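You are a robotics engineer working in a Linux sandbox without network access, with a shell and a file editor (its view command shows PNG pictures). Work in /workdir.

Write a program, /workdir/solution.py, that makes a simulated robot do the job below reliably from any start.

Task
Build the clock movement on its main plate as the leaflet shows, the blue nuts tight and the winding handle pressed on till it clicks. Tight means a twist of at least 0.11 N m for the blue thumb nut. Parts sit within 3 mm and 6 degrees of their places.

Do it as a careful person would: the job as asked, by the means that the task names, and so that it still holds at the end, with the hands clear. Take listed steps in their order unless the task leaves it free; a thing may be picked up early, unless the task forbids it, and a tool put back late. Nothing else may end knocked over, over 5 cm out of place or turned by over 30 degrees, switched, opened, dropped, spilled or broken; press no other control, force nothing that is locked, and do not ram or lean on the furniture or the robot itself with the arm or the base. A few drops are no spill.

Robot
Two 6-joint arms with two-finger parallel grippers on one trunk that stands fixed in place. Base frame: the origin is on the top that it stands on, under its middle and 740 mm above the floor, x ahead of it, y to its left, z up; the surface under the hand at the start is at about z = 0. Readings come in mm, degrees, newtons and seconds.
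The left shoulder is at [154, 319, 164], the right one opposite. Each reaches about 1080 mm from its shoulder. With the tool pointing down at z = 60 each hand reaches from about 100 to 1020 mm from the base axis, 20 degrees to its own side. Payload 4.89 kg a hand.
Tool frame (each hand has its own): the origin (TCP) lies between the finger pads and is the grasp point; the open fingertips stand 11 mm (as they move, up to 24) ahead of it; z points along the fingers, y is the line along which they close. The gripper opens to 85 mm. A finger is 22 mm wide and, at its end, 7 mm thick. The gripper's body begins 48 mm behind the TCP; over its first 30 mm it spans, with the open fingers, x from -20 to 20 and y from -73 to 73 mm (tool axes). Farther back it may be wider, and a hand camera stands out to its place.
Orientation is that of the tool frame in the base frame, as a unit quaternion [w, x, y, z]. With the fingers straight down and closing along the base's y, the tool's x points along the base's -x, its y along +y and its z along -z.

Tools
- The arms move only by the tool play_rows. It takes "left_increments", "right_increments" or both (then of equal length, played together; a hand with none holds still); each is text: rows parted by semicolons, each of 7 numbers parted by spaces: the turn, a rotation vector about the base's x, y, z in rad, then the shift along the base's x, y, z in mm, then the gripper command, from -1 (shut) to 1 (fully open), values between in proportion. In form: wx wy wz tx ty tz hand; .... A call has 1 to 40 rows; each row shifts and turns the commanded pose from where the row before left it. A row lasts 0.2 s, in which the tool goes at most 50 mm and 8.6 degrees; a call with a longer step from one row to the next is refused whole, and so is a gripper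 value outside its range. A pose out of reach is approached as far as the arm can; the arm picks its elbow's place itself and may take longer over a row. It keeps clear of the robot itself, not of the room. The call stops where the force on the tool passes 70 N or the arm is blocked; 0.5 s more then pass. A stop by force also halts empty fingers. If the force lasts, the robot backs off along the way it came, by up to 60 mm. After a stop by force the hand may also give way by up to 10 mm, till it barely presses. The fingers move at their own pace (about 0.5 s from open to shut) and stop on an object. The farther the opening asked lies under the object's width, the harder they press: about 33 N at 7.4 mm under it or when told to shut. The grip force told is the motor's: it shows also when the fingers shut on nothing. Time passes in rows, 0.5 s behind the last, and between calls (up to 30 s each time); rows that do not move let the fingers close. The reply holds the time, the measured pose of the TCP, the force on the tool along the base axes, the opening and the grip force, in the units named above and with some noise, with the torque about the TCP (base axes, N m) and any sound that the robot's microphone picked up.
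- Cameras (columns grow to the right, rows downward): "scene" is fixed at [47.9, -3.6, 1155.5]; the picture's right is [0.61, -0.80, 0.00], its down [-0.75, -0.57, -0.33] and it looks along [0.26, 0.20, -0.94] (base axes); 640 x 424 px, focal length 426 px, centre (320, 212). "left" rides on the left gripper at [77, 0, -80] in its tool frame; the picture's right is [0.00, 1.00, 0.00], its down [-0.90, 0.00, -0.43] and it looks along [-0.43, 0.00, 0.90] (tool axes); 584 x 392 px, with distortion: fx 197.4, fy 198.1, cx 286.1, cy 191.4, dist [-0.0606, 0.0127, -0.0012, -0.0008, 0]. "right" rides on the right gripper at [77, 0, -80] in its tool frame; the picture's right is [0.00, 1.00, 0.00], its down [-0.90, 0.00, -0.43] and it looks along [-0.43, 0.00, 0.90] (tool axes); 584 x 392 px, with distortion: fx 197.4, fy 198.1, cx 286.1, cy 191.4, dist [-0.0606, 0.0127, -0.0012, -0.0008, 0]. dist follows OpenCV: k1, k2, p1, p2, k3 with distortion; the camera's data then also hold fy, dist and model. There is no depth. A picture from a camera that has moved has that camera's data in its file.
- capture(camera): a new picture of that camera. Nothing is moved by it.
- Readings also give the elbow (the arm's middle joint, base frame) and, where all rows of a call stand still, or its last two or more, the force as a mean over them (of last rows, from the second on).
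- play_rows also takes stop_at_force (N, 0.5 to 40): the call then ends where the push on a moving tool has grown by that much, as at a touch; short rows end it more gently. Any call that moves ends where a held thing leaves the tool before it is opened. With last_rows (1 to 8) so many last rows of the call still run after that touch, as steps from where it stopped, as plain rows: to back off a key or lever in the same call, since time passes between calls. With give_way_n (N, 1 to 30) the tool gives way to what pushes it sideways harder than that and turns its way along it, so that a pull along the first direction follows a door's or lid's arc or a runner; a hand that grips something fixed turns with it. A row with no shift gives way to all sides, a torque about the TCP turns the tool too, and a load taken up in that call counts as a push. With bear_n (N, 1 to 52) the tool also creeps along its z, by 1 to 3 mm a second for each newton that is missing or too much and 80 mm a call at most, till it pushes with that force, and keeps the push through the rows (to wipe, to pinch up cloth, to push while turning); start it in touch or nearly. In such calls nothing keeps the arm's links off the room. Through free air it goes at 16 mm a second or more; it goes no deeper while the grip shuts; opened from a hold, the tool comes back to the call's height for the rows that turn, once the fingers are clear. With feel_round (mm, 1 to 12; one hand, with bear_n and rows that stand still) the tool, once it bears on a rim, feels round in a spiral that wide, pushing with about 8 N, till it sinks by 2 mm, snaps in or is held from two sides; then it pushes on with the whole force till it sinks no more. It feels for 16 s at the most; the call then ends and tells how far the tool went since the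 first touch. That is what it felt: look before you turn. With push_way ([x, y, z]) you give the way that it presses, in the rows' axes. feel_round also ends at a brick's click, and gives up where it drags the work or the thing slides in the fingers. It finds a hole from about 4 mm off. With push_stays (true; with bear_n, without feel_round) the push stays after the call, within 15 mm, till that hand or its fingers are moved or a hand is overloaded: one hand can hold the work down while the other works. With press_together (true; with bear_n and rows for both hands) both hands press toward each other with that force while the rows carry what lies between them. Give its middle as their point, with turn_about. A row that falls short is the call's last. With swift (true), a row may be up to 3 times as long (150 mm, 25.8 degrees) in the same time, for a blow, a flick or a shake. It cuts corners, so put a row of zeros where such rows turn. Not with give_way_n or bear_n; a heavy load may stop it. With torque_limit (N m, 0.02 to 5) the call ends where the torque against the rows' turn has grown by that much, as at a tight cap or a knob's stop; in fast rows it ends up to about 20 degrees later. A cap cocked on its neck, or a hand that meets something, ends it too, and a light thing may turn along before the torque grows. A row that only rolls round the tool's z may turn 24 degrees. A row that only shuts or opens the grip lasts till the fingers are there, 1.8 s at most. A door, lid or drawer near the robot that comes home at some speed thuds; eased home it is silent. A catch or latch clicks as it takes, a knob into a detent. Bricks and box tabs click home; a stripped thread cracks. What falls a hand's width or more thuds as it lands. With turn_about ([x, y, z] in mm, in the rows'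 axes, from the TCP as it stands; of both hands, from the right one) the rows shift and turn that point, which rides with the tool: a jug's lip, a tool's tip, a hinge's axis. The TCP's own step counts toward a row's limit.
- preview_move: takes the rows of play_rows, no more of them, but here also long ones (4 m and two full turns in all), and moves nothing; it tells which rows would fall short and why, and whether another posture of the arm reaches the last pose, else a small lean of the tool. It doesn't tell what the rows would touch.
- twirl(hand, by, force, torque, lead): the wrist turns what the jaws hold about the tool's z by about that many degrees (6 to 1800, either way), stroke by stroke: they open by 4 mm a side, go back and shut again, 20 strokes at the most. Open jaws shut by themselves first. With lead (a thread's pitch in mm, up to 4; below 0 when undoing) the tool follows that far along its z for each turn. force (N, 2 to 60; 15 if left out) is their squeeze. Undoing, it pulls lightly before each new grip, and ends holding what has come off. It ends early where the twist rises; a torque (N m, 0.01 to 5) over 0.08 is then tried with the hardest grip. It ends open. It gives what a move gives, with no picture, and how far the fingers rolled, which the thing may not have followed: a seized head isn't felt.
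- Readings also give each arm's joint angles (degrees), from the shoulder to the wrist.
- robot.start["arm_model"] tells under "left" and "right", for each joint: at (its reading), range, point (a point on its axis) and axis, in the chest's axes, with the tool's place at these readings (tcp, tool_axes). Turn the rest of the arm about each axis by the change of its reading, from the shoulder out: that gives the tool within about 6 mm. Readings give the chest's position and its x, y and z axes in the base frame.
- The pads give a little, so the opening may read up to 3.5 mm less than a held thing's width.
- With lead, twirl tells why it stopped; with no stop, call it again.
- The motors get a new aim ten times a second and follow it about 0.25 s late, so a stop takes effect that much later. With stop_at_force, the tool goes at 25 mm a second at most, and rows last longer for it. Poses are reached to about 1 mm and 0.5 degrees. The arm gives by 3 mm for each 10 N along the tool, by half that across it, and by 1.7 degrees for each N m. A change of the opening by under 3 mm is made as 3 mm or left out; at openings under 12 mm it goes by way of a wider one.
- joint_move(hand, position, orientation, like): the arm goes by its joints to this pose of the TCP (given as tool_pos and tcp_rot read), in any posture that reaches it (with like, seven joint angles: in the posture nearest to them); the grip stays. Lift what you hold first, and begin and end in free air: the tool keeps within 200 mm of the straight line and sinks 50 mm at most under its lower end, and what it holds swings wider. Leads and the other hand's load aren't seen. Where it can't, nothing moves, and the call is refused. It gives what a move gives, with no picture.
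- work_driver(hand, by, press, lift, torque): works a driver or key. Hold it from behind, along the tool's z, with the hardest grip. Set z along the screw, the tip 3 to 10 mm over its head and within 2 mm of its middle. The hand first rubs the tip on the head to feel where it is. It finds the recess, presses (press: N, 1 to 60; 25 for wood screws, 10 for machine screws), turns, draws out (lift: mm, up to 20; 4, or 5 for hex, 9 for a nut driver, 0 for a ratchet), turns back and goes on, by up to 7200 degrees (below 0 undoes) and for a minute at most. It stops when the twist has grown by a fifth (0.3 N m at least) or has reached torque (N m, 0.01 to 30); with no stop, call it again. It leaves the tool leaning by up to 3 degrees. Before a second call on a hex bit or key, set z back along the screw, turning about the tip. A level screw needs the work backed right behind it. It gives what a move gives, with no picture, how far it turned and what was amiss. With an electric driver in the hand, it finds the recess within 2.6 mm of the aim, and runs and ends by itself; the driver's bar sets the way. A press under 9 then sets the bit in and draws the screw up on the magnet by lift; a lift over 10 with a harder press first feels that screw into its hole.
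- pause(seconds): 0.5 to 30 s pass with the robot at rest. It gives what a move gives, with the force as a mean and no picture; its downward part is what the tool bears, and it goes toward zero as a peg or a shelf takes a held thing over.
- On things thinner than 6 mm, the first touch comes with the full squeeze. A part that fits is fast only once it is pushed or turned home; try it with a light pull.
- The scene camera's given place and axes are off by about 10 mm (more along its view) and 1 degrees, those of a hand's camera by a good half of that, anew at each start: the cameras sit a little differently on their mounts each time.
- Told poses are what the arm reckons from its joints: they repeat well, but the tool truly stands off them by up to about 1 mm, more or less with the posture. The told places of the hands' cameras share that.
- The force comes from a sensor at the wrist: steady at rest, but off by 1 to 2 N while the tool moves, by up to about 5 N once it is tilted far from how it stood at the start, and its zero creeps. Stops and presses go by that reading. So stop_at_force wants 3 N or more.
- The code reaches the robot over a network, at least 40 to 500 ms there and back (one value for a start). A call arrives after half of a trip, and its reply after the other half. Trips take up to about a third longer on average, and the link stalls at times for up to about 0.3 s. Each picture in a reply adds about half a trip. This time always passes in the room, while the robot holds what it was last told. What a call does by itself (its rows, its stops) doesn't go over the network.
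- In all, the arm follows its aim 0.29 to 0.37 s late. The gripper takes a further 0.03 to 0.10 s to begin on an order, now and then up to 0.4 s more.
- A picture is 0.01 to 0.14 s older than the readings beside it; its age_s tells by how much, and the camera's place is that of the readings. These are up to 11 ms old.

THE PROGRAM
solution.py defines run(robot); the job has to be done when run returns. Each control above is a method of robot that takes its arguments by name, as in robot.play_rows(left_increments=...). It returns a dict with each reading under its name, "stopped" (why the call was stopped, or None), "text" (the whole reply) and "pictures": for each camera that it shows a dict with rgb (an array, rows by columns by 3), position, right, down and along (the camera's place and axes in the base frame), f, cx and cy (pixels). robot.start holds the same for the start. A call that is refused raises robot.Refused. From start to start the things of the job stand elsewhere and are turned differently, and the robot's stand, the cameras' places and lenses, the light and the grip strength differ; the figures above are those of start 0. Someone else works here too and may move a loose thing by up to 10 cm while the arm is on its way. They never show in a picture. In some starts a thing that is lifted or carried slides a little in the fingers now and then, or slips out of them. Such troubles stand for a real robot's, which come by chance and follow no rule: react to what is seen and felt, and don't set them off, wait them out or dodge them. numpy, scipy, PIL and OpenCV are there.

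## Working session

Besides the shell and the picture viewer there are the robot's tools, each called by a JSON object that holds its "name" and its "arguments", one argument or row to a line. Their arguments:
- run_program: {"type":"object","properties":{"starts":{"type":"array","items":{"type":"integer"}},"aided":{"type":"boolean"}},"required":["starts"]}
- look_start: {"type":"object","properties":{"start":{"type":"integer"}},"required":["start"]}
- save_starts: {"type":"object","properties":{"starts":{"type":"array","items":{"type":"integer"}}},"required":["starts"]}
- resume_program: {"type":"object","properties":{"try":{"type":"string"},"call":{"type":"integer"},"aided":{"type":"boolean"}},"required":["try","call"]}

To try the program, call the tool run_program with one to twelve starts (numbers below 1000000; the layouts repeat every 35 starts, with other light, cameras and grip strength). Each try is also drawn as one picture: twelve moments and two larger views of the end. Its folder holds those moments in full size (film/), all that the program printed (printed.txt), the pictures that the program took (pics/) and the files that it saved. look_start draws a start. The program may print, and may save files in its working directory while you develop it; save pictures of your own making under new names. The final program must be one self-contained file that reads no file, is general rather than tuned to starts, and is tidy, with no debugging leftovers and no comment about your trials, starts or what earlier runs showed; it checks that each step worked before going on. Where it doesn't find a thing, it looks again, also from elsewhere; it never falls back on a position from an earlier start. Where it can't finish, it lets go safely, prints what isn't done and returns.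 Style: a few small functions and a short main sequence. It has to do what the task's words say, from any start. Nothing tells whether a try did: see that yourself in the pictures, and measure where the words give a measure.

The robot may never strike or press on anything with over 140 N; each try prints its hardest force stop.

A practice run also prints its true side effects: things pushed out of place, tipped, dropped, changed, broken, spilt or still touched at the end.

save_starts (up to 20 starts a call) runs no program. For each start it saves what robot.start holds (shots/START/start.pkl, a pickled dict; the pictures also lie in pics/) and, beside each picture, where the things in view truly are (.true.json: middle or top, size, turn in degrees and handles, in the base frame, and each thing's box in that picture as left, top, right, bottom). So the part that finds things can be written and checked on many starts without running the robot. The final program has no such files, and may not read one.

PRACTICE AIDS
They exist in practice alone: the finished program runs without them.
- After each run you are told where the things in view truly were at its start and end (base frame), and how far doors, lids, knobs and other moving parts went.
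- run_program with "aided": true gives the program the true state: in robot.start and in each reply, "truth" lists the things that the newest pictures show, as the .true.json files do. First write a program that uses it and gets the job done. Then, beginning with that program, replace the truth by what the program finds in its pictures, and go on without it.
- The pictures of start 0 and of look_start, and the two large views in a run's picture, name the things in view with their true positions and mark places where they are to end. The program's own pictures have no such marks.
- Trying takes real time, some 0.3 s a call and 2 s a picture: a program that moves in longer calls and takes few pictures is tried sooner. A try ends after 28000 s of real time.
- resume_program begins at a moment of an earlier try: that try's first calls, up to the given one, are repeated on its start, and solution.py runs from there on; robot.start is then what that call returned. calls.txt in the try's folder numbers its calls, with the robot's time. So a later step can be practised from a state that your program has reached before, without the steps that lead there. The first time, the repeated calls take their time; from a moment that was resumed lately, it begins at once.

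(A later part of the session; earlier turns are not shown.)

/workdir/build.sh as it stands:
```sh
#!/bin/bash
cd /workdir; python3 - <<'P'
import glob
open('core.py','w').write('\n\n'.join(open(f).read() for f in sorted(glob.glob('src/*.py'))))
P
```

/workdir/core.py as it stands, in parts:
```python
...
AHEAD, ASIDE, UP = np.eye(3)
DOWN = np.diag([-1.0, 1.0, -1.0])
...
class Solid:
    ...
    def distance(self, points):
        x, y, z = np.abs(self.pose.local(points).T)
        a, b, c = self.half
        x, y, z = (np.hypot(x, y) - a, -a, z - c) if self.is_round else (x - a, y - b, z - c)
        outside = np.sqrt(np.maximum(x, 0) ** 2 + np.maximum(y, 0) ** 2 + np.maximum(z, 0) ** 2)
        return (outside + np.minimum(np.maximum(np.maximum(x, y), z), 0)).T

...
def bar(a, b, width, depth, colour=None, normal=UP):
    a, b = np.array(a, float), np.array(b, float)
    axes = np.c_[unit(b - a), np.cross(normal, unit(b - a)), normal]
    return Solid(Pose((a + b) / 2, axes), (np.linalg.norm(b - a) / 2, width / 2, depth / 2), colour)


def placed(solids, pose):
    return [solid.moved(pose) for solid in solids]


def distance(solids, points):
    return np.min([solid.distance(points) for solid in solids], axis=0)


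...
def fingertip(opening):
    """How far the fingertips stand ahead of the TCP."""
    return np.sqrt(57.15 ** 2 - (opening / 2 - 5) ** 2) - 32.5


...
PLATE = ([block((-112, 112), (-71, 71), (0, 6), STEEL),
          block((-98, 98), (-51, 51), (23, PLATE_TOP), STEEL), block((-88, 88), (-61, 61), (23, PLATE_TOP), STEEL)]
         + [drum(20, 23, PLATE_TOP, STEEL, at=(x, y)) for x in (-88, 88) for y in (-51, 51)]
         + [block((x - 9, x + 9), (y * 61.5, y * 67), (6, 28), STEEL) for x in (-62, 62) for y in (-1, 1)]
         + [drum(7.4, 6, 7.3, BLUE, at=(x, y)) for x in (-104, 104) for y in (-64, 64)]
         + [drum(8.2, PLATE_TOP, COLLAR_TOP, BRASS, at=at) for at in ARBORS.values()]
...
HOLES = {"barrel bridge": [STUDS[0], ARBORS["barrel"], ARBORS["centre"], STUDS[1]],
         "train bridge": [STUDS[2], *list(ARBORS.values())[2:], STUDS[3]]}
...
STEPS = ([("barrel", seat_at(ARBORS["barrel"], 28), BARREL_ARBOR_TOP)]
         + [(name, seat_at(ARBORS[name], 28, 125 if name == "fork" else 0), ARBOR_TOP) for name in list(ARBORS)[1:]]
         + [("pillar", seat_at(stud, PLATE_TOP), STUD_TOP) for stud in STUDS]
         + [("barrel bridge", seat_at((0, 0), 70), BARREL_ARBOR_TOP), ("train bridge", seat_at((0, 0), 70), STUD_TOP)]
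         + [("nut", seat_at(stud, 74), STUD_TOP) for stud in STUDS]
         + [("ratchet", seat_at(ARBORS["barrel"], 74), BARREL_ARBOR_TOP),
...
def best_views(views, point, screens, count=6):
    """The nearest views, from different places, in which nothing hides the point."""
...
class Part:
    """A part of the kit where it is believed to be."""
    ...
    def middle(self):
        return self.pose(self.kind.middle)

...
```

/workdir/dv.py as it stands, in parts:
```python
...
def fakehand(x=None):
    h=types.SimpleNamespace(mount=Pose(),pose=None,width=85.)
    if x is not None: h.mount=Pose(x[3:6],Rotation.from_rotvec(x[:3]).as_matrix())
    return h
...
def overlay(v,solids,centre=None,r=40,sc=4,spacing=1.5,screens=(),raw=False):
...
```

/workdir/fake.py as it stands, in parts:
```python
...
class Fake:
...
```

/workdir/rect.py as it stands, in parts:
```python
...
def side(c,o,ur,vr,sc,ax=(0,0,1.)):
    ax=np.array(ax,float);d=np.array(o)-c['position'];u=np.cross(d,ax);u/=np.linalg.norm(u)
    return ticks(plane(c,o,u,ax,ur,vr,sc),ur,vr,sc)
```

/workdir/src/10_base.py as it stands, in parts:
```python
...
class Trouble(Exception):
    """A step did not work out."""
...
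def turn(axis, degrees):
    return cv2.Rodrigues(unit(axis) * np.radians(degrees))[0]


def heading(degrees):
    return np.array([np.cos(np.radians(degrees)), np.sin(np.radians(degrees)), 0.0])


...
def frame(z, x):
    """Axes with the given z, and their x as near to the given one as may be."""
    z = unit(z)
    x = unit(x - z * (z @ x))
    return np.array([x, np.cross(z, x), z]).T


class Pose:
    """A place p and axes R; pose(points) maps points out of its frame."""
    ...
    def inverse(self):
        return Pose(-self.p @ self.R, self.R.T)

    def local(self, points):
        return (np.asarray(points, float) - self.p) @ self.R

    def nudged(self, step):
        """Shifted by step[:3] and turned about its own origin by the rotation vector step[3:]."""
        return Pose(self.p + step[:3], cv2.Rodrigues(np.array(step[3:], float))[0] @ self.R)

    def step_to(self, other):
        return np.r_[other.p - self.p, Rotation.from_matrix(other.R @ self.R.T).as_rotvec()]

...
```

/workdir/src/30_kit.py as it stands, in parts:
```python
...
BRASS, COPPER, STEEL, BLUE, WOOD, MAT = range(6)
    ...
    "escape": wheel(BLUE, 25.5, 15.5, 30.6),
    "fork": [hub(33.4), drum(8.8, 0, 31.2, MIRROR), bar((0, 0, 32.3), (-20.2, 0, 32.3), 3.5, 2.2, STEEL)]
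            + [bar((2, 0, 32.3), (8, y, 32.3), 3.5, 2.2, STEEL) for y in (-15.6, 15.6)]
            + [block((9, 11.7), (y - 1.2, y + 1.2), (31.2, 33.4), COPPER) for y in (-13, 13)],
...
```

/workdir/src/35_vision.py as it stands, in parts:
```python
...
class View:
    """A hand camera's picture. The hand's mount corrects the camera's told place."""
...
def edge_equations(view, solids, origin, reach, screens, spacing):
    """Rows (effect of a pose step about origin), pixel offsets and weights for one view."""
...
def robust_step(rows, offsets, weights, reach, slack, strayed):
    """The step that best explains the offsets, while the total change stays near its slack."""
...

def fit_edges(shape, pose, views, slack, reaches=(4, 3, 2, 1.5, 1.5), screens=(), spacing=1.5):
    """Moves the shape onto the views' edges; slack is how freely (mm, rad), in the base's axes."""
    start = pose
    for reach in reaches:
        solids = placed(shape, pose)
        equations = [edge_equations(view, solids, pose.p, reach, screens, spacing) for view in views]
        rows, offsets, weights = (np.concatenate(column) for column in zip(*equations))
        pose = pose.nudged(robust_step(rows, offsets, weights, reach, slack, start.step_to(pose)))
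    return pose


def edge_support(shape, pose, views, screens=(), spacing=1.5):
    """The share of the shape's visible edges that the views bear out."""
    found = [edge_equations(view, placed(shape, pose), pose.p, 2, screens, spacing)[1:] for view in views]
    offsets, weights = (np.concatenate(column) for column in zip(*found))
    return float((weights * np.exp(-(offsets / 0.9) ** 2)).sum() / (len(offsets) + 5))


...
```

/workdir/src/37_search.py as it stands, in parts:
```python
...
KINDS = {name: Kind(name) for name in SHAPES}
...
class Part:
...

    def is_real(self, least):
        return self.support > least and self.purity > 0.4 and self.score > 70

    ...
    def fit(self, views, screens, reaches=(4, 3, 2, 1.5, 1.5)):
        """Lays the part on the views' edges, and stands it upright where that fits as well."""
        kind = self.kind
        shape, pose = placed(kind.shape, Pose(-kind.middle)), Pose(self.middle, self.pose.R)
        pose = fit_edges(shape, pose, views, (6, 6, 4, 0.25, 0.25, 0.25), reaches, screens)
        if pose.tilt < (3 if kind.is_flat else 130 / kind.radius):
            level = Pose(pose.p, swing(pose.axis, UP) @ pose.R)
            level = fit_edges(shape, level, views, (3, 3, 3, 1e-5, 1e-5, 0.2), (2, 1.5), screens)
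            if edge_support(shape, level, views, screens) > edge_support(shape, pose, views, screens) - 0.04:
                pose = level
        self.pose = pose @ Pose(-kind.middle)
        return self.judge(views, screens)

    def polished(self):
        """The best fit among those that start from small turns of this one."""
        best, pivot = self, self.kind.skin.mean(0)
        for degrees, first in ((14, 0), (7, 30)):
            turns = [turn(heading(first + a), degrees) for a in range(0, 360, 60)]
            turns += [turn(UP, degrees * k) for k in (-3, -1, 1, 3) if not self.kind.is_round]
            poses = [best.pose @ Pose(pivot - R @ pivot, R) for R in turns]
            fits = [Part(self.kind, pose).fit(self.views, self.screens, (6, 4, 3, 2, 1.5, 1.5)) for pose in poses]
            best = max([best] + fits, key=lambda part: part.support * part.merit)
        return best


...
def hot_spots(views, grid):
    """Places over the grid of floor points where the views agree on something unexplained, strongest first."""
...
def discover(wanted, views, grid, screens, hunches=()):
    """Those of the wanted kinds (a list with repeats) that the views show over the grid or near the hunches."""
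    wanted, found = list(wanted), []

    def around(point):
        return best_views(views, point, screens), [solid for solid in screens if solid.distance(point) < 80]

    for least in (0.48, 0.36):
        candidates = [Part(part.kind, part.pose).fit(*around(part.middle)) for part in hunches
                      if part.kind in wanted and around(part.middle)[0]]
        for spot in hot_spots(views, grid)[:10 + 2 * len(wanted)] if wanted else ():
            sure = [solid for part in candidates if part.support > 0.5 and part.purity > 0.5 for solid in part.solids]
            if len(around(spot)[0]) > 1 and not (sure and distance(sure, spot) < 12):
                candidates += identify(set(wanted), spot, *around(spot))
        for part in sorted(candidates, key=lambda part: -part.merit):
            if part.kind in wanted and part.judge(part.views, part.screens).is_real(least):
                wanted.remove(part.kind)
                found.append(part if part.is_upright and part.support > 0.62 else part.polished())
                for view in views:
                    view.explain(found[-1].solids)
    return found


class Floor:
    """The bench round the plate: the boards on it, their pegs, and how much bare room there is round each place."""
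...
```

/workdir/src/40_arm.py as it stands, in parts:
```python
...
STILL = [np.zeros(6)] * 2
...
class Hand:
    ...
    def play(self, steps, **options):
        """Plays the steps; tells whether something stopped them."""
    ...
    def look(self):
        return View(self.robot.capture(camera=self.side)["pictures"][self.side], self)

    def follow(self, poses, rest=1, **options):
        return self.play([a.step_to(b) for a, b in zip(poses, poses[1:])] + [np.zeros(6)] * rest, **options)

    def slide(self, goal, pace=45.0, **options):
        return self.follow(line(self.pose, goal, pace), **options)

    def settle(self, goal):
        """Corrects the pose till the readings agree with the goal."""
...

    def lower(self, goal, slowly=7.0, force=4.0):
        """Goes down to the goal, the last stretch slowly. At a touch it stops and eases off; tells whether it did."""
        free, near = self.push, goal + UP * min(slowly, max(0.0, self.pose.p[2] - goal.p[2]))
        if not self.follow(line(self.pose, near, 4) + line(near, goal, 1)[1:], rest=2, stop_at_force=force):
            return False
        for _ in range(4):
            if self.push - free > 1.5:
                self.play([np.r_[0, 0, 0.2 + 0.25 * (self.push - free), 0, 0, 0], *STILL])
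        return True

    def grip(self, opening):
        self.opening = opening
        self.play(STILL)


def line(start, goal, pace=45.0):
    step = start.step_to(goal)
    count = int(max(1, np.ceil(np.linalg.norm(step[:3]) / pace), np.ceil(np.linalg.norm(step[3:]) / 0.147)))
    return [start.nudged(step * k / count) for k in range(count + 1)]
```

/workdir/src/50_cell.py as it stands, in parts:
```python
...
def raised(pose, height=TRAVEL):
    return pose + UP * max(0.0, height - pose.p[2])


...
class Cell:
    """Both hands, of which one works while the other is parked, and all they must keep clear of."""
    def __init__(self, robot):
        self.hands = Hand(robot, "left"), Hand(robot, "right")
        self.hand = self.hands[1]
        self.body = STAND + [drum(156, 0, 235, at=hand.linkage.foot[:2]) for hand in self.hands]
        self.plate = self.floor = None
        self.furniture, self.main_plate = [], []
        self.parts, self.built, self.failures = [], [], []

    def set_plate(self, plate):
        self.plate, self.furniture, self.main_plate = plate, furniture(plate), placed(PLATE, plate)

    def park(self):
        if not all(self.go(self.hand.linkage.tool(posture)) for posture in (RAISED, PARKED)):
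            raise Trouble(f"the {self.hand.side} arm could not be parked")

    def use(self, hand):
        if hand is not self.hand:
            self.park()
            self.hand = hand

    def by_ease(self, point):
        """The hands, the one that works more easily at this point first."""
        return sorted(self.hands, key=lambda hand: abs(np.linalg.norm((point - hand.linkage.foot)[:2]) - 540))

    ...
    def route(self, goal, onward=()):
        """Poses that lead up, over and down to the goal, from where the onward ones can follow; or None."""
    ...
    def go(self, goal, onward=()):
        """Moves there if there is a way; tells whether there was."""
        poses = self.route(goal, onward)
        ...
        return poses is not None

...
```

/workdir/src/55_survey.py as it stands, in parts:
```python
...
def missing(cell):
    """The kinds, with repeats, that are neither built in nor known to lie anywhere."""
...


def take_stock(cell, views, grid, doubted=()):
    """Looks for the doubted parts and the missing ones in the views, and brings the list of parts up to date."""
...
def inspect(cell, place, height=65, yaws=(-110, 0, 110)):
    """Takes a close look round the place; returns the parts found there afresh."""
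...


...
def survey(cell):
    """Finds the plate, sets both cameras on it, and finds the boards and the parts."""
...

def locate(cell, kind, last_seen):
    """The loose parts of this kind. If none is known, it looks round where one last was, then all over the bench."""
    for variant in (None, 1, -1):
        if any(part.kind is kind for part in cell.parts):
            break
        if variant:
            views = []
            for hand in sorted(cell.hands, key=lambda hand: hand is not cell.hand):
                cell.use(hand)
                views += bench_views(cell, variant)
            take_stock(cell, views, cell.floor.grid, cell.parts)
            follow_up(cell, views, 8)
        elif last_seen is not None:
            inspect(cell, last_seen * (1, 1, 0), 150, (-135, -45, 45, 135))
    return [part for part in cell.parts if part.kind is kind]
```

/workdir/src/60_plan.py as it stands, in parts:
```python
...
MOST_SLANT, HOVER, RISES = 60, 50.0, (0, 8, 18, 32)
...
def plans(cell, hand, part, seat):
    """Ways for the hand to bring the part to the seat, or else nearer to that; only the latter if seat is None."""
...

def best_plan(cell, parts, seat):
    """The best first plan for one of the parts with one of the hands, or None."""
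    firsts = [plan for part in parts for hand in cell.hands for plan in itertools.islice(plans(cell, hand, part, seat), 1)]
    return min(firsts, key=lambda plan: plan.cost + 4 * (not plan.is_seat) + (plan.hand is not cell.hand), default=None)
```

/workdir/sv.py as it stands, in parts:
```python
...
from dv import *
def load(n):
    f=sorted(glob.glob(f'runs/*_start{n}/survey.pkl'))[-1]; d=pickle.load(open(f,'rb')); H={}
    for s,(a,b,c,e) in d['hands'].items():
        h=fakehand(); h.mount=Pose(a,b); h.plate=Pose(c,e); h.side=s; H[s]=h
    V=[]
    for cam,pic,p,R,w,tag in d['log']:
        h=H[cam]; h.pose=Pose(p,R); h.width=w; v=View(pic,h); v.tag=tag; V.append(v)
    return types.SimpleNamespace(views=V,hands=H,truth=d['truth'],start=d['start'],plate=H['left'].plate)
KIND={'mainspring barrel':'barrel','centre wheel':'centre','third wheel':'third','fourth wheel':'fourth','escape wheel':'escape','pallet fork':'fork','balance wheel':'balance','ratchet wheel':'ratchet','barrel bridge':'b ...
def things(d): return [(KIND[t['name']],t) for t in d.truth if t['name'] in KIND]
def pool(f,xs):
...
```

```bash
cd /workdir && python3 - <<'P'
s=open('src/35_vision.py').read()
old=s[s.index("def fit_edges("):s.index("def edge_support(")]
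new='''def fit_edges(shape, pose, views, slack, reaches=(4, 3, 2, 1.5, 1.5), screens=(), spacing=1.5, axes=np.eye(3)):
    """Moves the shape onto the views' edges; slack is how freely (mm, rad), along and about the axes."""
    start, basis = pose, np.kron(np.eye(2), axes)
    for reach in reaches:
        solids = placed(shape, pose)
        equations = [edge_equations(view, solids, pose.p, reach, screens, spacing) for view in views]
        rows, offsets, weights = (np.concatenate(column) for column in zip(*equations))
        pose = pose.nudged(basis @ robust_step(rows @ basis, offsets, weights, reach, slack, start.step_to(pose) @ basis))
    return pose


'''
s=s.replace(old,new)
open('src/35_vision.py','w').write(s)
s=open('src/37_search.py').read()
s=s.replace('''        if pose.tilt < (3 if kind.is_flat''','''        if kind.name == "pillar" and pose.tilt > 90:
            pose = pose @ Pose(R=DOWN)
        if pose.tilt < (3 if kind.is_flat''')
open('src/37_search.py','w').write(s)
s=open('src/40_arm.py').read()
old=s[s.index("    def lower(self"):s.index("    def grip(self")]
new='''    def lower(self, height, slowly=7.0, force=4.0):
        """Goes straight down, the last stretch slowly. At a touch it stops and eases off; tells whether it did."""
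        free, start = self.push, self.pose
        drop = max(start.p[2] - height, 0.0)
        near, goal = start + UP * min(slowly - drop, 0.0), start + UP * -drop
        if not self.follow(line(start, near, 4) + line(near, goal, 1)[1:], rest=2, stop_at_force=force):
            return False
        self.ease_off(free)
        return True

    def ease_off(self, free):
        for _ in range(5):
            if self.push - free > 1.5:
                self.play([np.r_[0, 0, 0.2 + 0.25 * (self.push - free), 0, 0, 0], *STILL])

    def lift(self, height, pace=8.0):
        if self.slide(self.pose + height * UP, pace):
            raise Trouble(f"the lift was cut short: {self.reply['stopped']}")

    def holds(self, width):
        return self.opening == 0 and -min(4, 0.7 * width) < self.width - width < 2.5

'''
s=s.replace(old,new)
open('src/40_arm.py','w').write(s)
P
cat > src/70_build.py <<'P'
# ---------------------------------------------------------------- handling the parts

NUT_TORQUE, NUT_LEAD = 0.16, 1.5


def reachable_plan(cell, part, seat):
    """The working hand's first plan whose two ends the robot agrees to, or None."""
    refused = []
    for plan in itertools.islice(plans(cell, cell.hand, part, seat), 60):
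        for tool in (part.pose @ plan.grip.tool, plan.goal @ plan.grip.tool):
            if any(np.abs(tool.step_to(other)).max() < 0.01 for other in refused):
                break
            if not cell.route(tool):
                refused.append(tool)
                cell.failures.append((cell.hand, tool))
                break
        else:
            return plan
        if len(refused) > 12:
            break
    return None


def go_over(cell, tool, height):
    if not cell.go(tool + height * UP, [tool]):
        raise Trouble("no way was found")


def take(cell, plan):
    """Grips the part and lifts it; returns its pose in the tool's frame."""
    hand, part, grip = cell.hand, plan.part, plan.grip
    hand.opening = grip.opening
    go_over(cell, part.pose @ grip.tool, HOVER)
    view = hand.look()
    part.fit(part.views + [view], part.screens, (2, 1.5))
    if edge_support(part.kind.shape, part.pose, [view], part.screens) < 0.45 * part.support:
        raise Trouble(f"the {part.kind.name} is no longer where it was")
    goal = part.pose @ grip.tool
    hand.settle(goal + 18 * UP)
    hand.lower(goal.p[2])
    x, _, z, _, lean, _ = Pose().step_to(goal.inverse() @ hand.pose)
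    if hand.pose.p[2] - goal.p[2] > 3:
        cell.failures.append((hand, goal))
        raise Trouble(f"the fingers met something beside the {part.kind.name}")
    hand.grip(0)
    if not hand.holds(grip.width):
        cell.failures.append((hand, goal))
        raise Trouble(f"the grip on the {part.kind.name} missed")
    hand.lift(24)
    return (grip.tool @ Pose().nudged(np.array([x, 0, z, 0, lean, 0]))).inverse()


def check_hold(hand, view, kind, held, width):
    """Where the view shows the part in the tool's frame."""
    if not hand.holds(width):
        raise Trouble(f"the {kind.name} slipped out")
    pads = Pose((0, 0, fingertip(width) - 5))
    shape, tool = placed(kind.shape, pads.inverse() @ held), hand.pose @ pads
    slack = (1, 0.5, 0.03, 1e-4, 1e-4, 1e-4 if kind.is_round else 0.01)
    pose = fit_edges(shape, tool, [view], slack, (3, 2, 1.5), axes=tool.R)
    return hand.pose.inverse() @ pose @ pads.inverse() @ held


def let_go(hand, width, play):
    hand.grip(width + 5)
    hand.grip(width + play)
    hand.lift(30)


def put_down(cell, plan, held):
    """Sets the held part down on the bench."""
    hand, part = cell.hand, plan.part
    go_over(cell, plan.goal @ held.inverse(), 20)
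    held = check_hold(hand, hand.look(), part.kind, held, plan.grip.width)
    goal = plan.goal @ held.inverse()
    hand.settle(goal + 10 * UP)
    hand.lower(goal.p[2] - 3, slowly=13, force=3.5)
    part.pose = hand.pose @ held
    let_go(hand, plan.grip.width, 12)


def slide_on(hand, seated, entry):
    """Lowers the held part over its pin; the heights are the tool's, at the seat and where the pin is met."""
    for _ in range(2):
        if hand.lower(max(entry - 5, seated), slowly=9) and hand.pose.p[2] > entry - 3.5:
            free = hand.push
            hand.play(STILL + STILL[:1], bear_n=8, feel_round=5)
            hand.ease_off(free)
        if hand.pose.p[2] < entry - 3.5:
            hand.lower(seated - 2, force=6)
            return
    raise Trouble("the part would not go on its pin")


def tighten(hand):
    for _ in range(6):
        hand.reply = hand.robot.twirl(hand=hand.side, by=900, force=15, torque=NUT_TORQUE, lead=NUT_LEAD)
        hand.opening = hand.width
        if "torque asked" in (hand.reply["stopped"] or ""):
            return
    raise Trouble("the nut did not come tight")


def press_home(hand):
    free = hand.push
    for _ in range(30):
        hand.play([np.r_[0, 0, -1.5, 0, 0, 0], *STILL])
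        if hand.reply.get("heard") or hand.push - free > 48:
            break
    clicked = hand.reply.get("heard")
    hand.ease_off(free)
    if not clicked:
        raise Trouble("the handle did not click")


def put_on(cell, plan, held, entry):
    """Puts the held part on its pin, and makes it fast if it is a nut or the handle."""
    hand, kind, width = cell.hand, plan.part.kind, plan.grip.width
    rise = entry - plan.goal.p[2]
    go_over(cell, plan.goal @ held.inverse(), rise + 12)
    view = hand.look()
    held = check_hold(hand, view, kind, held, width)
    screens = placed(kind.shape, hand.pose @ held) + [solid for part in cell.built for solid in part.solids]
    plate = fit_edges(PLATE, cell.plate, [view], (2, 2, 1, 1e-5, 1e-5, 0.003), (3, 2, 1.5, 1.5), screens, 2)
    goal = plate @ cell.plate.inverse() @ plan.goal @ held.inverse()
    hand.settle(goal + (rise + 4) * UP)
    if kind.name == "nut":
        hand.lower(goal.p[2], slowly=15)
        tighten(hand)
    else:
        slide_on(hand, goal.p[2], goal.p[2] + rise)
        if kind.name == "handle":
            press_home(hand)
    let_go(hand, width, 6)


def sits_right(cell, part):
    """Whether a look from above shows the part on its seat."""
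    view = cell.hand.look()
    screens = [solid for other in cell.built for solid in other.solids]
    return edge_support(part.kind.shape, part.pose, [view], screens) > -1


def move(cell, plan, entry):
    """Carries the plan out; tells whether the part is on its seat now."""
    hand, part = cell.hand, plan.part
    held = take(cell, plan)
    if not plan.is_seat:
        put_down(cell, plan, held)
        return False
    try:
        put_on(cell, plan, held, entry)
    except Trouble:
        if hand.holds(plan.grip.width):
            hand.lift(50)
            put_down(cell, plan._replace(goal=part.pose), held)
        raise
    part.pose = plan.goal
    if not sits_right(cell, part):
        raise Trouble(f"the {part.kind.name} is not on its seat")
    cell.parts.remove(part)
    cell.built.append(part)
    return True


def approach(cell, parts, seat):
    """Picks a part and a hand, looks closely, and returns a plan; without one, returns the part as it was seen."""
    parts = sorted(parts, key=lambda part: (not part.is_upright, np.linalg.norm(part.middle - cell.hand.pose.p)))
    plan = next(filter(None, (best_plan(cell, part, seat) for part in parts)), None)
    part = plan.part if plan else parts[0]
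    cell.use(plan.hand if plan else cell.by_ease(part.middle)[0])
    cell.last_seen = part.middle
    seen = [other for other in inspect(cell, part.middle)
            if other.kind is part.kind and np.linalg.norm(other.middle - part.middle) < 25]
    if not seen:
        raise Trouble(f"the {part.kind.name} is not where it was thought to be")
    part = min(seen, key=lambda other: np.linalg.norm(other.middle - part.middle))
    return reachable_plan(cell, part, seat), part


def fit_part(cell, name, seat, entry):
    """Brings a part of this kind to its seat, standing it up or clearing round it first where that is needed."""
    for _ in range(12):
        parts = locate(cell, KINDS[name])
        if not parts:
            raise Trouble(f"no {name} was found")
        try:
            plan, part = approach(cell, parts, cell.plate @ seat)
            neighbours = [other for other in cell.parts
                          if other is not part and distance(other.solids, part.middle) < 60]
            if not plan and neighbours:
                plan, part = approach(cell, neighbours, None)
            if plan and move(cell, plan, entry):
                return
        except Trouble as trouble:
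            print(f"Trying again: {trouble}.")
            recover(cell)
    raise Trouble(f"the {name} could not be fitted")


def recover(cell):
    hand = cell.hand
    cell.last_seen = hand.pose.p
    hand.grip(max(hand.opening, hand.width + 8))
    hand.slide(raised(hand.pose), 15)
P
cat > src/90_main.py <<'P'
def run(robot):
    cell = Cell(robot)
    try:
        survey(cell)
        for step in STEPS:
            fit_part(cell, *step)
    except Trouble as trouble:
        print(f"Stopped: {trouble}. Not fitted: {', '.join(name for name, *_ in STEPS[len(cell.built):])}.")
    cell.park()
P
python3 - <<'P'
s=open('/workdir/src/60_plan.py').read()
s=s.replace('''def best_plan(cell, parts, seat):
    """The best first plan for one of the parts with one of the hands, or None."""
    firsts = [plan for part in parts for hand in cell.hands for plan in itertools.islice(plans(cell, hand, part, seat), 1)]
''','''def best_plan(cell, part, seat):
    """The better of the two hands' first plans, or None."""
    firsts = [plan for hand in cell.hands for plan in itertools.islice(plans(cell, hand, part, seat), 1)]
''')
open('/workdir/src/60_plan.py','w').write(s)
s=open('/workdir/src/55_survey.py').read()
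s=s.replace("def locate(cell, kind, last_seen):","def locate(cell, kind):").replace("elif last_seen is not None:\n            inspect(cell, last_seen * (1, 1, 0)","elif cell.last_seen is not None:\n            inspect(cell, cell.last_seen * (1, 1, 0)")
open('/workdir/src/55_survey.py','w').write(s)
s=open('/workdir/src/50_cell.py').read()
s=s.replace("self.plate = self.floor = None","self.plate = self.floor = self.last_seen = None")
open('/workdir/src/50_cell.py','w').write(s)
s=open('/workdir/sv.py').read()
old=s[s.index("def load(n):"):s.index("KIND=")]
new='''def load(n):
    f=sorted(glob.glob(f'runs/0[12]*_start{n}/survey.pkl'))[-1]; d=pickle.load(open(f,'rb')); H={}
    for s,(a,b,c,e) in d['hands'].items():
        h=fakehand(); h.mount=Pose(a,b); h.plate=Pose(c,e); h.side=s; H[s]=h
    V=[]
    for cam,pic,p,R,w,tag in d['log']:
        h=H[cam]; h.pose=Pose(p,R); h.width=w; v=View(pic,h); v.tag=tag; V.append(v)
    for h in H.values(): h.offset=(H['left'].plate.p-h.plate.p)*(1,1,0)-h.plate.p[2]*UP
    return types.SimpleNamespace(views=V,hands=H,truth=d['truth'],start=d['start'],plate=H['left'].plate+H['left'].offset)
'''
s=s.replace(old,new); open('/workdir/sv.py','w').write(s)
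s=open('/workdir/dv.py').read()
s=s.replace("pose=None,width=85.)","pose=None,width=85.,offset=np.zeros(3))"); open('/workdir/dv.py','w').write(s)
P
cat > det.py <<'P'
"""offline: stock-taking on survey data -> v/cell{n}.pkl"""
from sv import *
from fake import Fake
import time,sys,collections
def mkcell(d):
    cell=Cell(Fake(d.start)); cell.set_plate(d.plate); return cell
def one(n):
    d=load(n); t=time.time(); cell=mkcell(d); V=[v for v in d.views if v.tag in('cal','survey')]
    cell.floor=Floor(cell.plate,V); F=take_stock(cell,V,cell.floor.grid); out=[]
    cell.floor.pegs=[peg for peg in cell.floor.pegs if all(distance(part.solids, peg.pose.p + 5 * UP) > 12 for part in cell.parts)]
    miss=[k.name for k in missing(cell)]; used=set(); S=hot_spots(V,cell.floor.grid) if miss else []
    for k,tt in things(d):
        c=np.array(tt['centre']); P=[p for p in F if p.kind.name==k]
        p=min(P,key=lambda p:np.linalg.norm(p.middle-c),default=None)
        if p is None or np.linalg.norm(p.middle-c)>25:
            out.append('%s@%d,%d rank %s'%(k,*c[:2],[i for i,s in enumerate(S) if np.linalg.norm((s-c)[:2])<25][:1])); continue
        e=np.linalg.norm(p.middle-c if k!='fork' else p.pose((4.8,0,21))-c); tl=p.pose.tilt; used.add(id(p))
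        if e>(3.5 if k not in HOLES else 9) or abs(tl-tt['tilt'])>6: out.append('%s@%d,%d e%.1f t%d/%d su%.2f'%(k,*c[:2],e,tl,tt['tilt'],p.support))
    ex=['%s t%d %.2f'%(p.kind.name,p.pose.tilt,p.support) for p in F if id(p) not in used and (not p.is_upright or p.support<.5)]
    pickle.dump((d.plate,cell.floor,[(p.kind.name,p.pose) for p in F]),open(f'v/cell{n}.pkl','wb'))
    return '%d %ds pegs %d MISS %s BAD %s X %s'%(n,time.time()-t,len(cell.floor.pegs),miss,out,ex)
if __name__=='__main__':
    for r in pool(one,[int(a) for a in sys.argv[1:]] or range(35)): print(r,flush=True)
P
./build.sh; export OMP_NUM_THREADS=1 OPENBLAS_NUM_THREADS=1; time python3 det.py 0 8 10 13 18 19 21 25 31 34
```

```text
0 37s pegs 11 MISS [] BAD ['fork@479,290 e9.0 t0/0 su0.63'] X []
8 52s pegs 10 MISS [] BAD ['fork@447,123 e4.9 t0/0 su0.58'] X []
10 50s pegs 10 MISS [] BAD ['fork@328,352 e5.6 t0/0 su0.49'] X ['handle t98 0.53']
13 36s pegs 10 MISS [] BAD ['fork@398,14 e9.4 t69/69 su0.59'] X ['handle t102 0.56']
18 40s pegs 11 MISS ['pillar'] BAD ['fork@413,343 e8.9 t0/0 su0.57', 'pillar@255,174 rank [0]'] X ['handle t108 0.56', 'nut t17 0.70']
19 43s pegs 9 MISS [] BAD ['fork@444,147 e9.7 t0/0 su0.60'] X ['handle t83 0.64']
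21 48s pegs 10 MISS [] BAD ['fork@137,229 e4.5 t0/0 su0.54'] X ['handle t102 0.58']
25 48s pegs 11 MISS [] BAD ['fork@398,14 e4.7 t0/0 su0.50'] X []
31 40s pegs 13 MISS [] BAD ['fork@496,258 e10.2 t0/0 su0.54'] X ['handle t90 0.61']
34 43s pegs 11 MISS ['third'] BAD ['third@284,93 rank [0]', 'fork@129,69 e9.9 t0/0 su0.58'] X ['nut t89 0.64', 'handle t91 0.61']
real	3m45.851s
user	7m17.911s
sys	0m3.879s
```

```bash
cd /workdir && cat > fk.py <<'P'
from det import *
rows=[]
for n in (0,8,13,25,31,29):
    d=load(n); c=np.array([t for k,t in things(d) if k=='fork'][0]['centre'])
    if os.path.exists(f'v/cell{n}.pkl'): pose=[p for k,p in pickle.load(open(f'v/cell{n}.pkl','rb'))[2] if k=='fork'][0]
    else: pose=[Pose(p,R) for t,k,p,R in pickle.load(open(f'v/cl{n}.pkl','rb')) if k=='fork'][0]
    print(n,pose.local(c).round(1)); row=[]
    for v in best_views(d.views,c,[],3):
        r=int(28*197/v.pose.local(c)[2]); m=pose((0,0,28))
        row+=[cv2.resize(overlay(v,s,m,r,4,2),(230,230),interpolation=cv2.INTER_AREA) for s in([],placed(SHAPES['fork'],pose))]
    rows.append(np.hstack(row))
cv2.imwrite('v/m.png',np.vstack(rows))
P
python3 fk.py
```

```text
0 [-4.2 -0.4 21.2]
8 [ 2.5 -4.3 21.1]
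13 [-4.6 -0.2 20.9]
25 [ 2.8 -4.2 20.4]
31 [-5.3  1.2 21.1]
29 [ 2.2  3.8 22.9]
```

View /workdir/v/m.png

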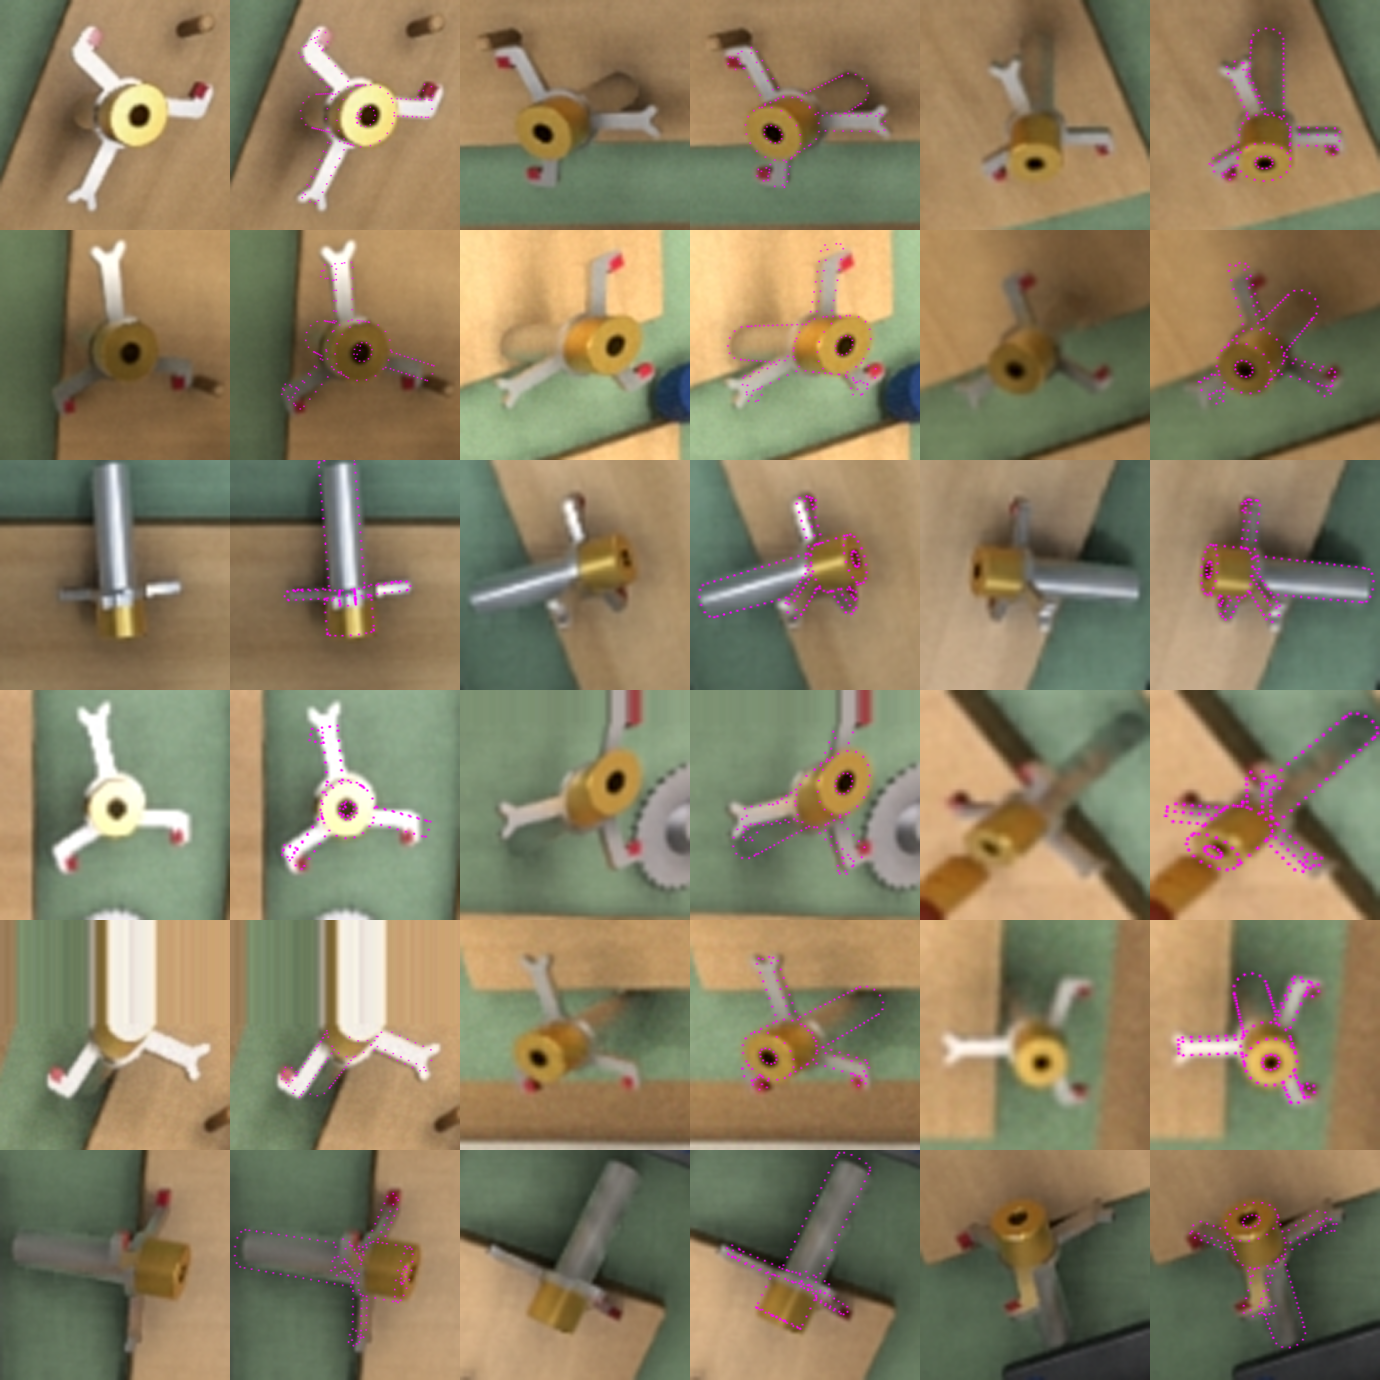

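```bash
cd /workdir && python3 - <<'P'
s=open('src/30_kit.py').read()
s=s.replace('''bar((0, 0, 32.3), (-20.2, 0, 32.3), 3.5, 2.2, STEEL)]
''','''bar((0, 0, 32.3), (-18.5, 0, 32.3), 3.3, 2.2, STEEL)]
            + [bar((-17, y / 4, 32.3), (-21, y, 32.3), 1.7, 2.2, STEEL) for y in (-2.6, 2.6)]
''')
open('src/30_kit.py','w').write(s)
s=open('src/37_search.py').read()
s=s.replace('''        for degrees, first in ((14, 0), (7, 30)):
            turns = [turn(heading(first + a), degrees) for a in range(0, 360, 60)]
            turns += [turn(UP, degrees * k) for k in (-3, -1, 1, 3) if not self.kind.is_round]
''','''        for degrees, first, spins in ((14, 0, (30, 120)), (7, 30, (8, 120))):
            turns = [turn(heading(first + a), degrees) for a in range(0, 360, 60)]
            turns += [turn(UP, sign * spin) for spin in spins for sign in (-1, 1) if not self.kind.is_round]
''')
s=s.replace("part if part.is_upright and part.support > 0.62 else part.polished()","part if part.is_plain() else part.polished()")
s=s.replace('''    def is_real(self''','''    def is_plain(self):
        return self.is_upright and self.kind.name != "fork" and self.support > (0.62 if self.kind.name == "barrel" else 0.53)

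    def is_real(self''')
open('src/37_search.py','w').write(s)
P
sed -i 's/p.pose((4.8,0,21))/p.pose((-4.6,0,21))/' det.py; ./build.sh; export OMP_NUM_THREADS=1 OPENBLAS_NUM_THREADS=1; time timeout 570 python3 det.py $(seq 0 19)
```

```text
0 42s pegs 11 MISS [] BAD [] X []
1 44s pegs 20 MISS [] BAD [] X ['handle t102 0.59']
2 36s pegs 12 MISS [] BAD [] X ['handle t101 0.60']
3 32s pegs 12 MISS [] BAD [] X ['handle t102 0.57']
4 56s pegs 13 MISS [] BAD [] X []
5 71s pegs 12 MISS [] BAD [] X ['nut t88 0.61', 'handle t103 0.47']
6 44s pegs 12 MISS [] BAD [] X ['handle t101 0.58', 'nut t88 0.61']
7 49s pegs 9 MISS [] BAD [] X ['handle t100 0.63']
8 49s pegs 10 MISS [] BAD [] X []
9 50s pegs 11 MISS [] BAD [] X ['handle t102 0.62', 'nut t90 0.61']
10 46s pegs 10 MISS [] BAD [] X ['handle t98 0.53']
11 41s pegs 9 MISS [] BAD [] X ['handle t80 0.58']
12 45s pegs 11 MISS [] BAD [] X ['handle t101 0.62']
13 40s pegs 10 MISS [] BAD [] X ['handle t102 0.56']
14 40s pegs 11 MISS [] BAD [] X []
15 49s pegs 11 MISS [] BAD [] X ['handle t82 0.56', 'nut t90 0.57']
16 58s pegs 12 MISS [] BAD [] X ['handle t117 0.63']
17 48s pegs 12 MISS [] BAD [] X ['handle t87 0.63']
18 50s pegs 11 MISS ['pillar'] BAD ['pillar@255,174 rank [0]'] X ['handle t108 0.56', 'nut t17 0.70']
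19 53s pegs 9 MISS [] BAD [] X ['handle t83 0.64']
real	8m3.131s
user	15m34.524s
sys	0m9.733s
```

```bash
cd /workdir && export OMP_NUM_THREADS=1 OPENBLAS_NUM_THREADS=1; time timeout 570 python3 det.py $(seq 20 34)
```

```text
20 54s pegs 13 MISS [] BAD [] X ['handle t101 0.62']
21 61s pegs 10 MISS [] BAD [] X ['handle t102 0.58']
22 42s pegs 12 MISS [] BAD [] X ['handle t102 0.61']
23 39s pegs 12 MISS [] BAD [] X ['handle t77 0.48']
24 32s pegs 9 MISS [] BAD [] X ['handle t118 0.61']
25 44s pegs 11 MISS [] BAD [] X []
26 34s pegs 10 MISS [] BAD [] X ['handle t102 0.59']
27 39s pegs 11 MISS [] BAD [] X ['handle t79 0.58']
28 47s pegs 10 MISS [] BAD [] X ['handle t101 0.66']
29 40s pegs 13 MISS [] BAD [] X ['handle t101 0.58']
30 31s pegs 11 MISS [] BAD [] X ['handle t101 0.59']
31 37s pegs 13 MISS [] BAD [] X ['handle t90 0.61']
32 40s pegs 11 MISS [] BAD [] X ['handle t102 0.62']
33 38s pegs 10 MISS [] BAD [] X ['handle t118 0.57']
34 42s pegs 11 MISS ['third'] BAD ['third@284,93 rank [0]'] X ['nut t89 0.64', 'handle t91 0.61']
real	5m24.928s
user	10m16.266s
sys	0m7.519s
```

```bash
cd /workdir
cat > pl.py <<'P'
"""offline planner test"""
from sv import *
from fake import Fake
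import fake,time,sys
def mk(n):
    plate,floor,P=pickle.load(open(f'v/cell{n}.pkl','rb')); cell=Cell(Fake(fake.start(n))); cell.set_plate(plate); cell.floor=floor
    cell.parts=[Part(KINDS[k],p) for k,p in P]; cell.use(cell.hands[0]); return cell
def one(n):
    cell=mk(n); out=[]; t=time.time(); worst=(0,'')
    for name,seat,entry in STEPS:
        seat=cell.plate@seat
        for k in range(5):
            parts=sorted([p for p in cell.parts if p.kind.name==name],key=lambda p:(not p.is_upright,np.linalg.norm(p.middle-cell.hand.pose.p)))
            if not parts: break
            plan=next(filter(None,(best_plan(cell,p,seat) for p in parts)),None)
            if not plan: out.append(f'NOPLAN {name} t{parts[0].pose.tilt:.0f} {parts[0].middle.round()}'); cell.parts.remove(parts[0]); break
            cell.use(plan.hand); part=plan.part; plan=reachable_plan(cell,part,seat)
            if not plan: out.append(f'UNREACH {name}'); continue
            tool=part.pose@plan.grip.tool
            cell.go(tool); cell.go(plan.goal@plan.grip.tool)
            if not plan.is_seat: out.append('%s%s t%d>%d w%d s%d/%d c%.0f'%(name[:4],plan.hand.side[0].upper(),part.pose.tilt,plan.goal.tilt,plan.grip.width,180-tool.tilt,180-(plan.goal@plan.grip.tool).tilt,plan.cost))
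            part.pose=plan.goal if plan.goal.tilt<170 else plan.goal@Pose((0,0,44),DOWN)
            if plan.is_seat:
                worst=max(worst,(round(plan.cost,1),name)); cell.parts.remove(part); cell.built.append(part); break
    return f'{n} {time.time()-t:.0f}s {worst} '+' | '.join(out)
if __name__=='__main__':
    for r in pool(one,[int(a) for a in sys.argv[1:]] or range(35)): print(r,flush=True)
P
export OMP_NUM_THREADS=1 OPENBLAS_NUM_THREADS=1; time timeout 570 python3 pl.py 0 8
```

```text
0 49s (np.float64(4.1), 'nut') UNREACH barrel | barrR t0>0 w11 s49/50 c5 | thirR t55>0 w11 s27/30 c5 | NOPLAN pillar t79 [374. 107.  10.] | NOPLAN pillar t67 [522. -36.  15.] | UNREACH train bridge | NOPLAN nut t0 [156. 163.   6.] | ratcL t25>0 w12 s5/19 c4
8 201s (np.float64(2.6), 'fork') centL t46>0 w11 s16/30 c3 | UNREACH fourth | fourR t0>0 w11 s40/39 c4 | escaL t73>72 w11 s14/1 c10 | escaL t72>0 w25 s31/40 c6 | nutL t87>90 w17 s16/9 c9 | nutL t90>90 w17 s0/0 c7 | nutL t90>90 w17 s0/0 c7 | nutL t90>90 w17 s0/0 c7 | nutL t90>90 w17 s0/0 c7 | nutL t90>90 w17 s0/0 c7 | nutL t90>90 w17 s0/0 c7 | nutL t90>90 w17 s0/0 c7 | nutL t90>90 w17 s0/0 c7 | nutL t90>90 w17 s0/0 c7 | nutL t90>90 w17 s0/0 c7 | nutL t90>90 w17 s0/0 c7 | nutL t90>90 w17 s0/0 c7 | nutL t90>90 w17 s0/0 c7 | nutL t90>90 w17 s0/0 c7 | nutL t90>90 w17 s0/0 c7 | nutL t90>90 w17 s0/0 c7 | nutL t90>90 w17 s0/0 c7 | nutL t90>90 w17 s0/0 c7 | nutL t90>90 w17 s0/0 c7 | NOPLAN handle t117 [387. -33.  10.]
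real	3m21.372s
user	4m8.811s
sys	0m0.689s
```

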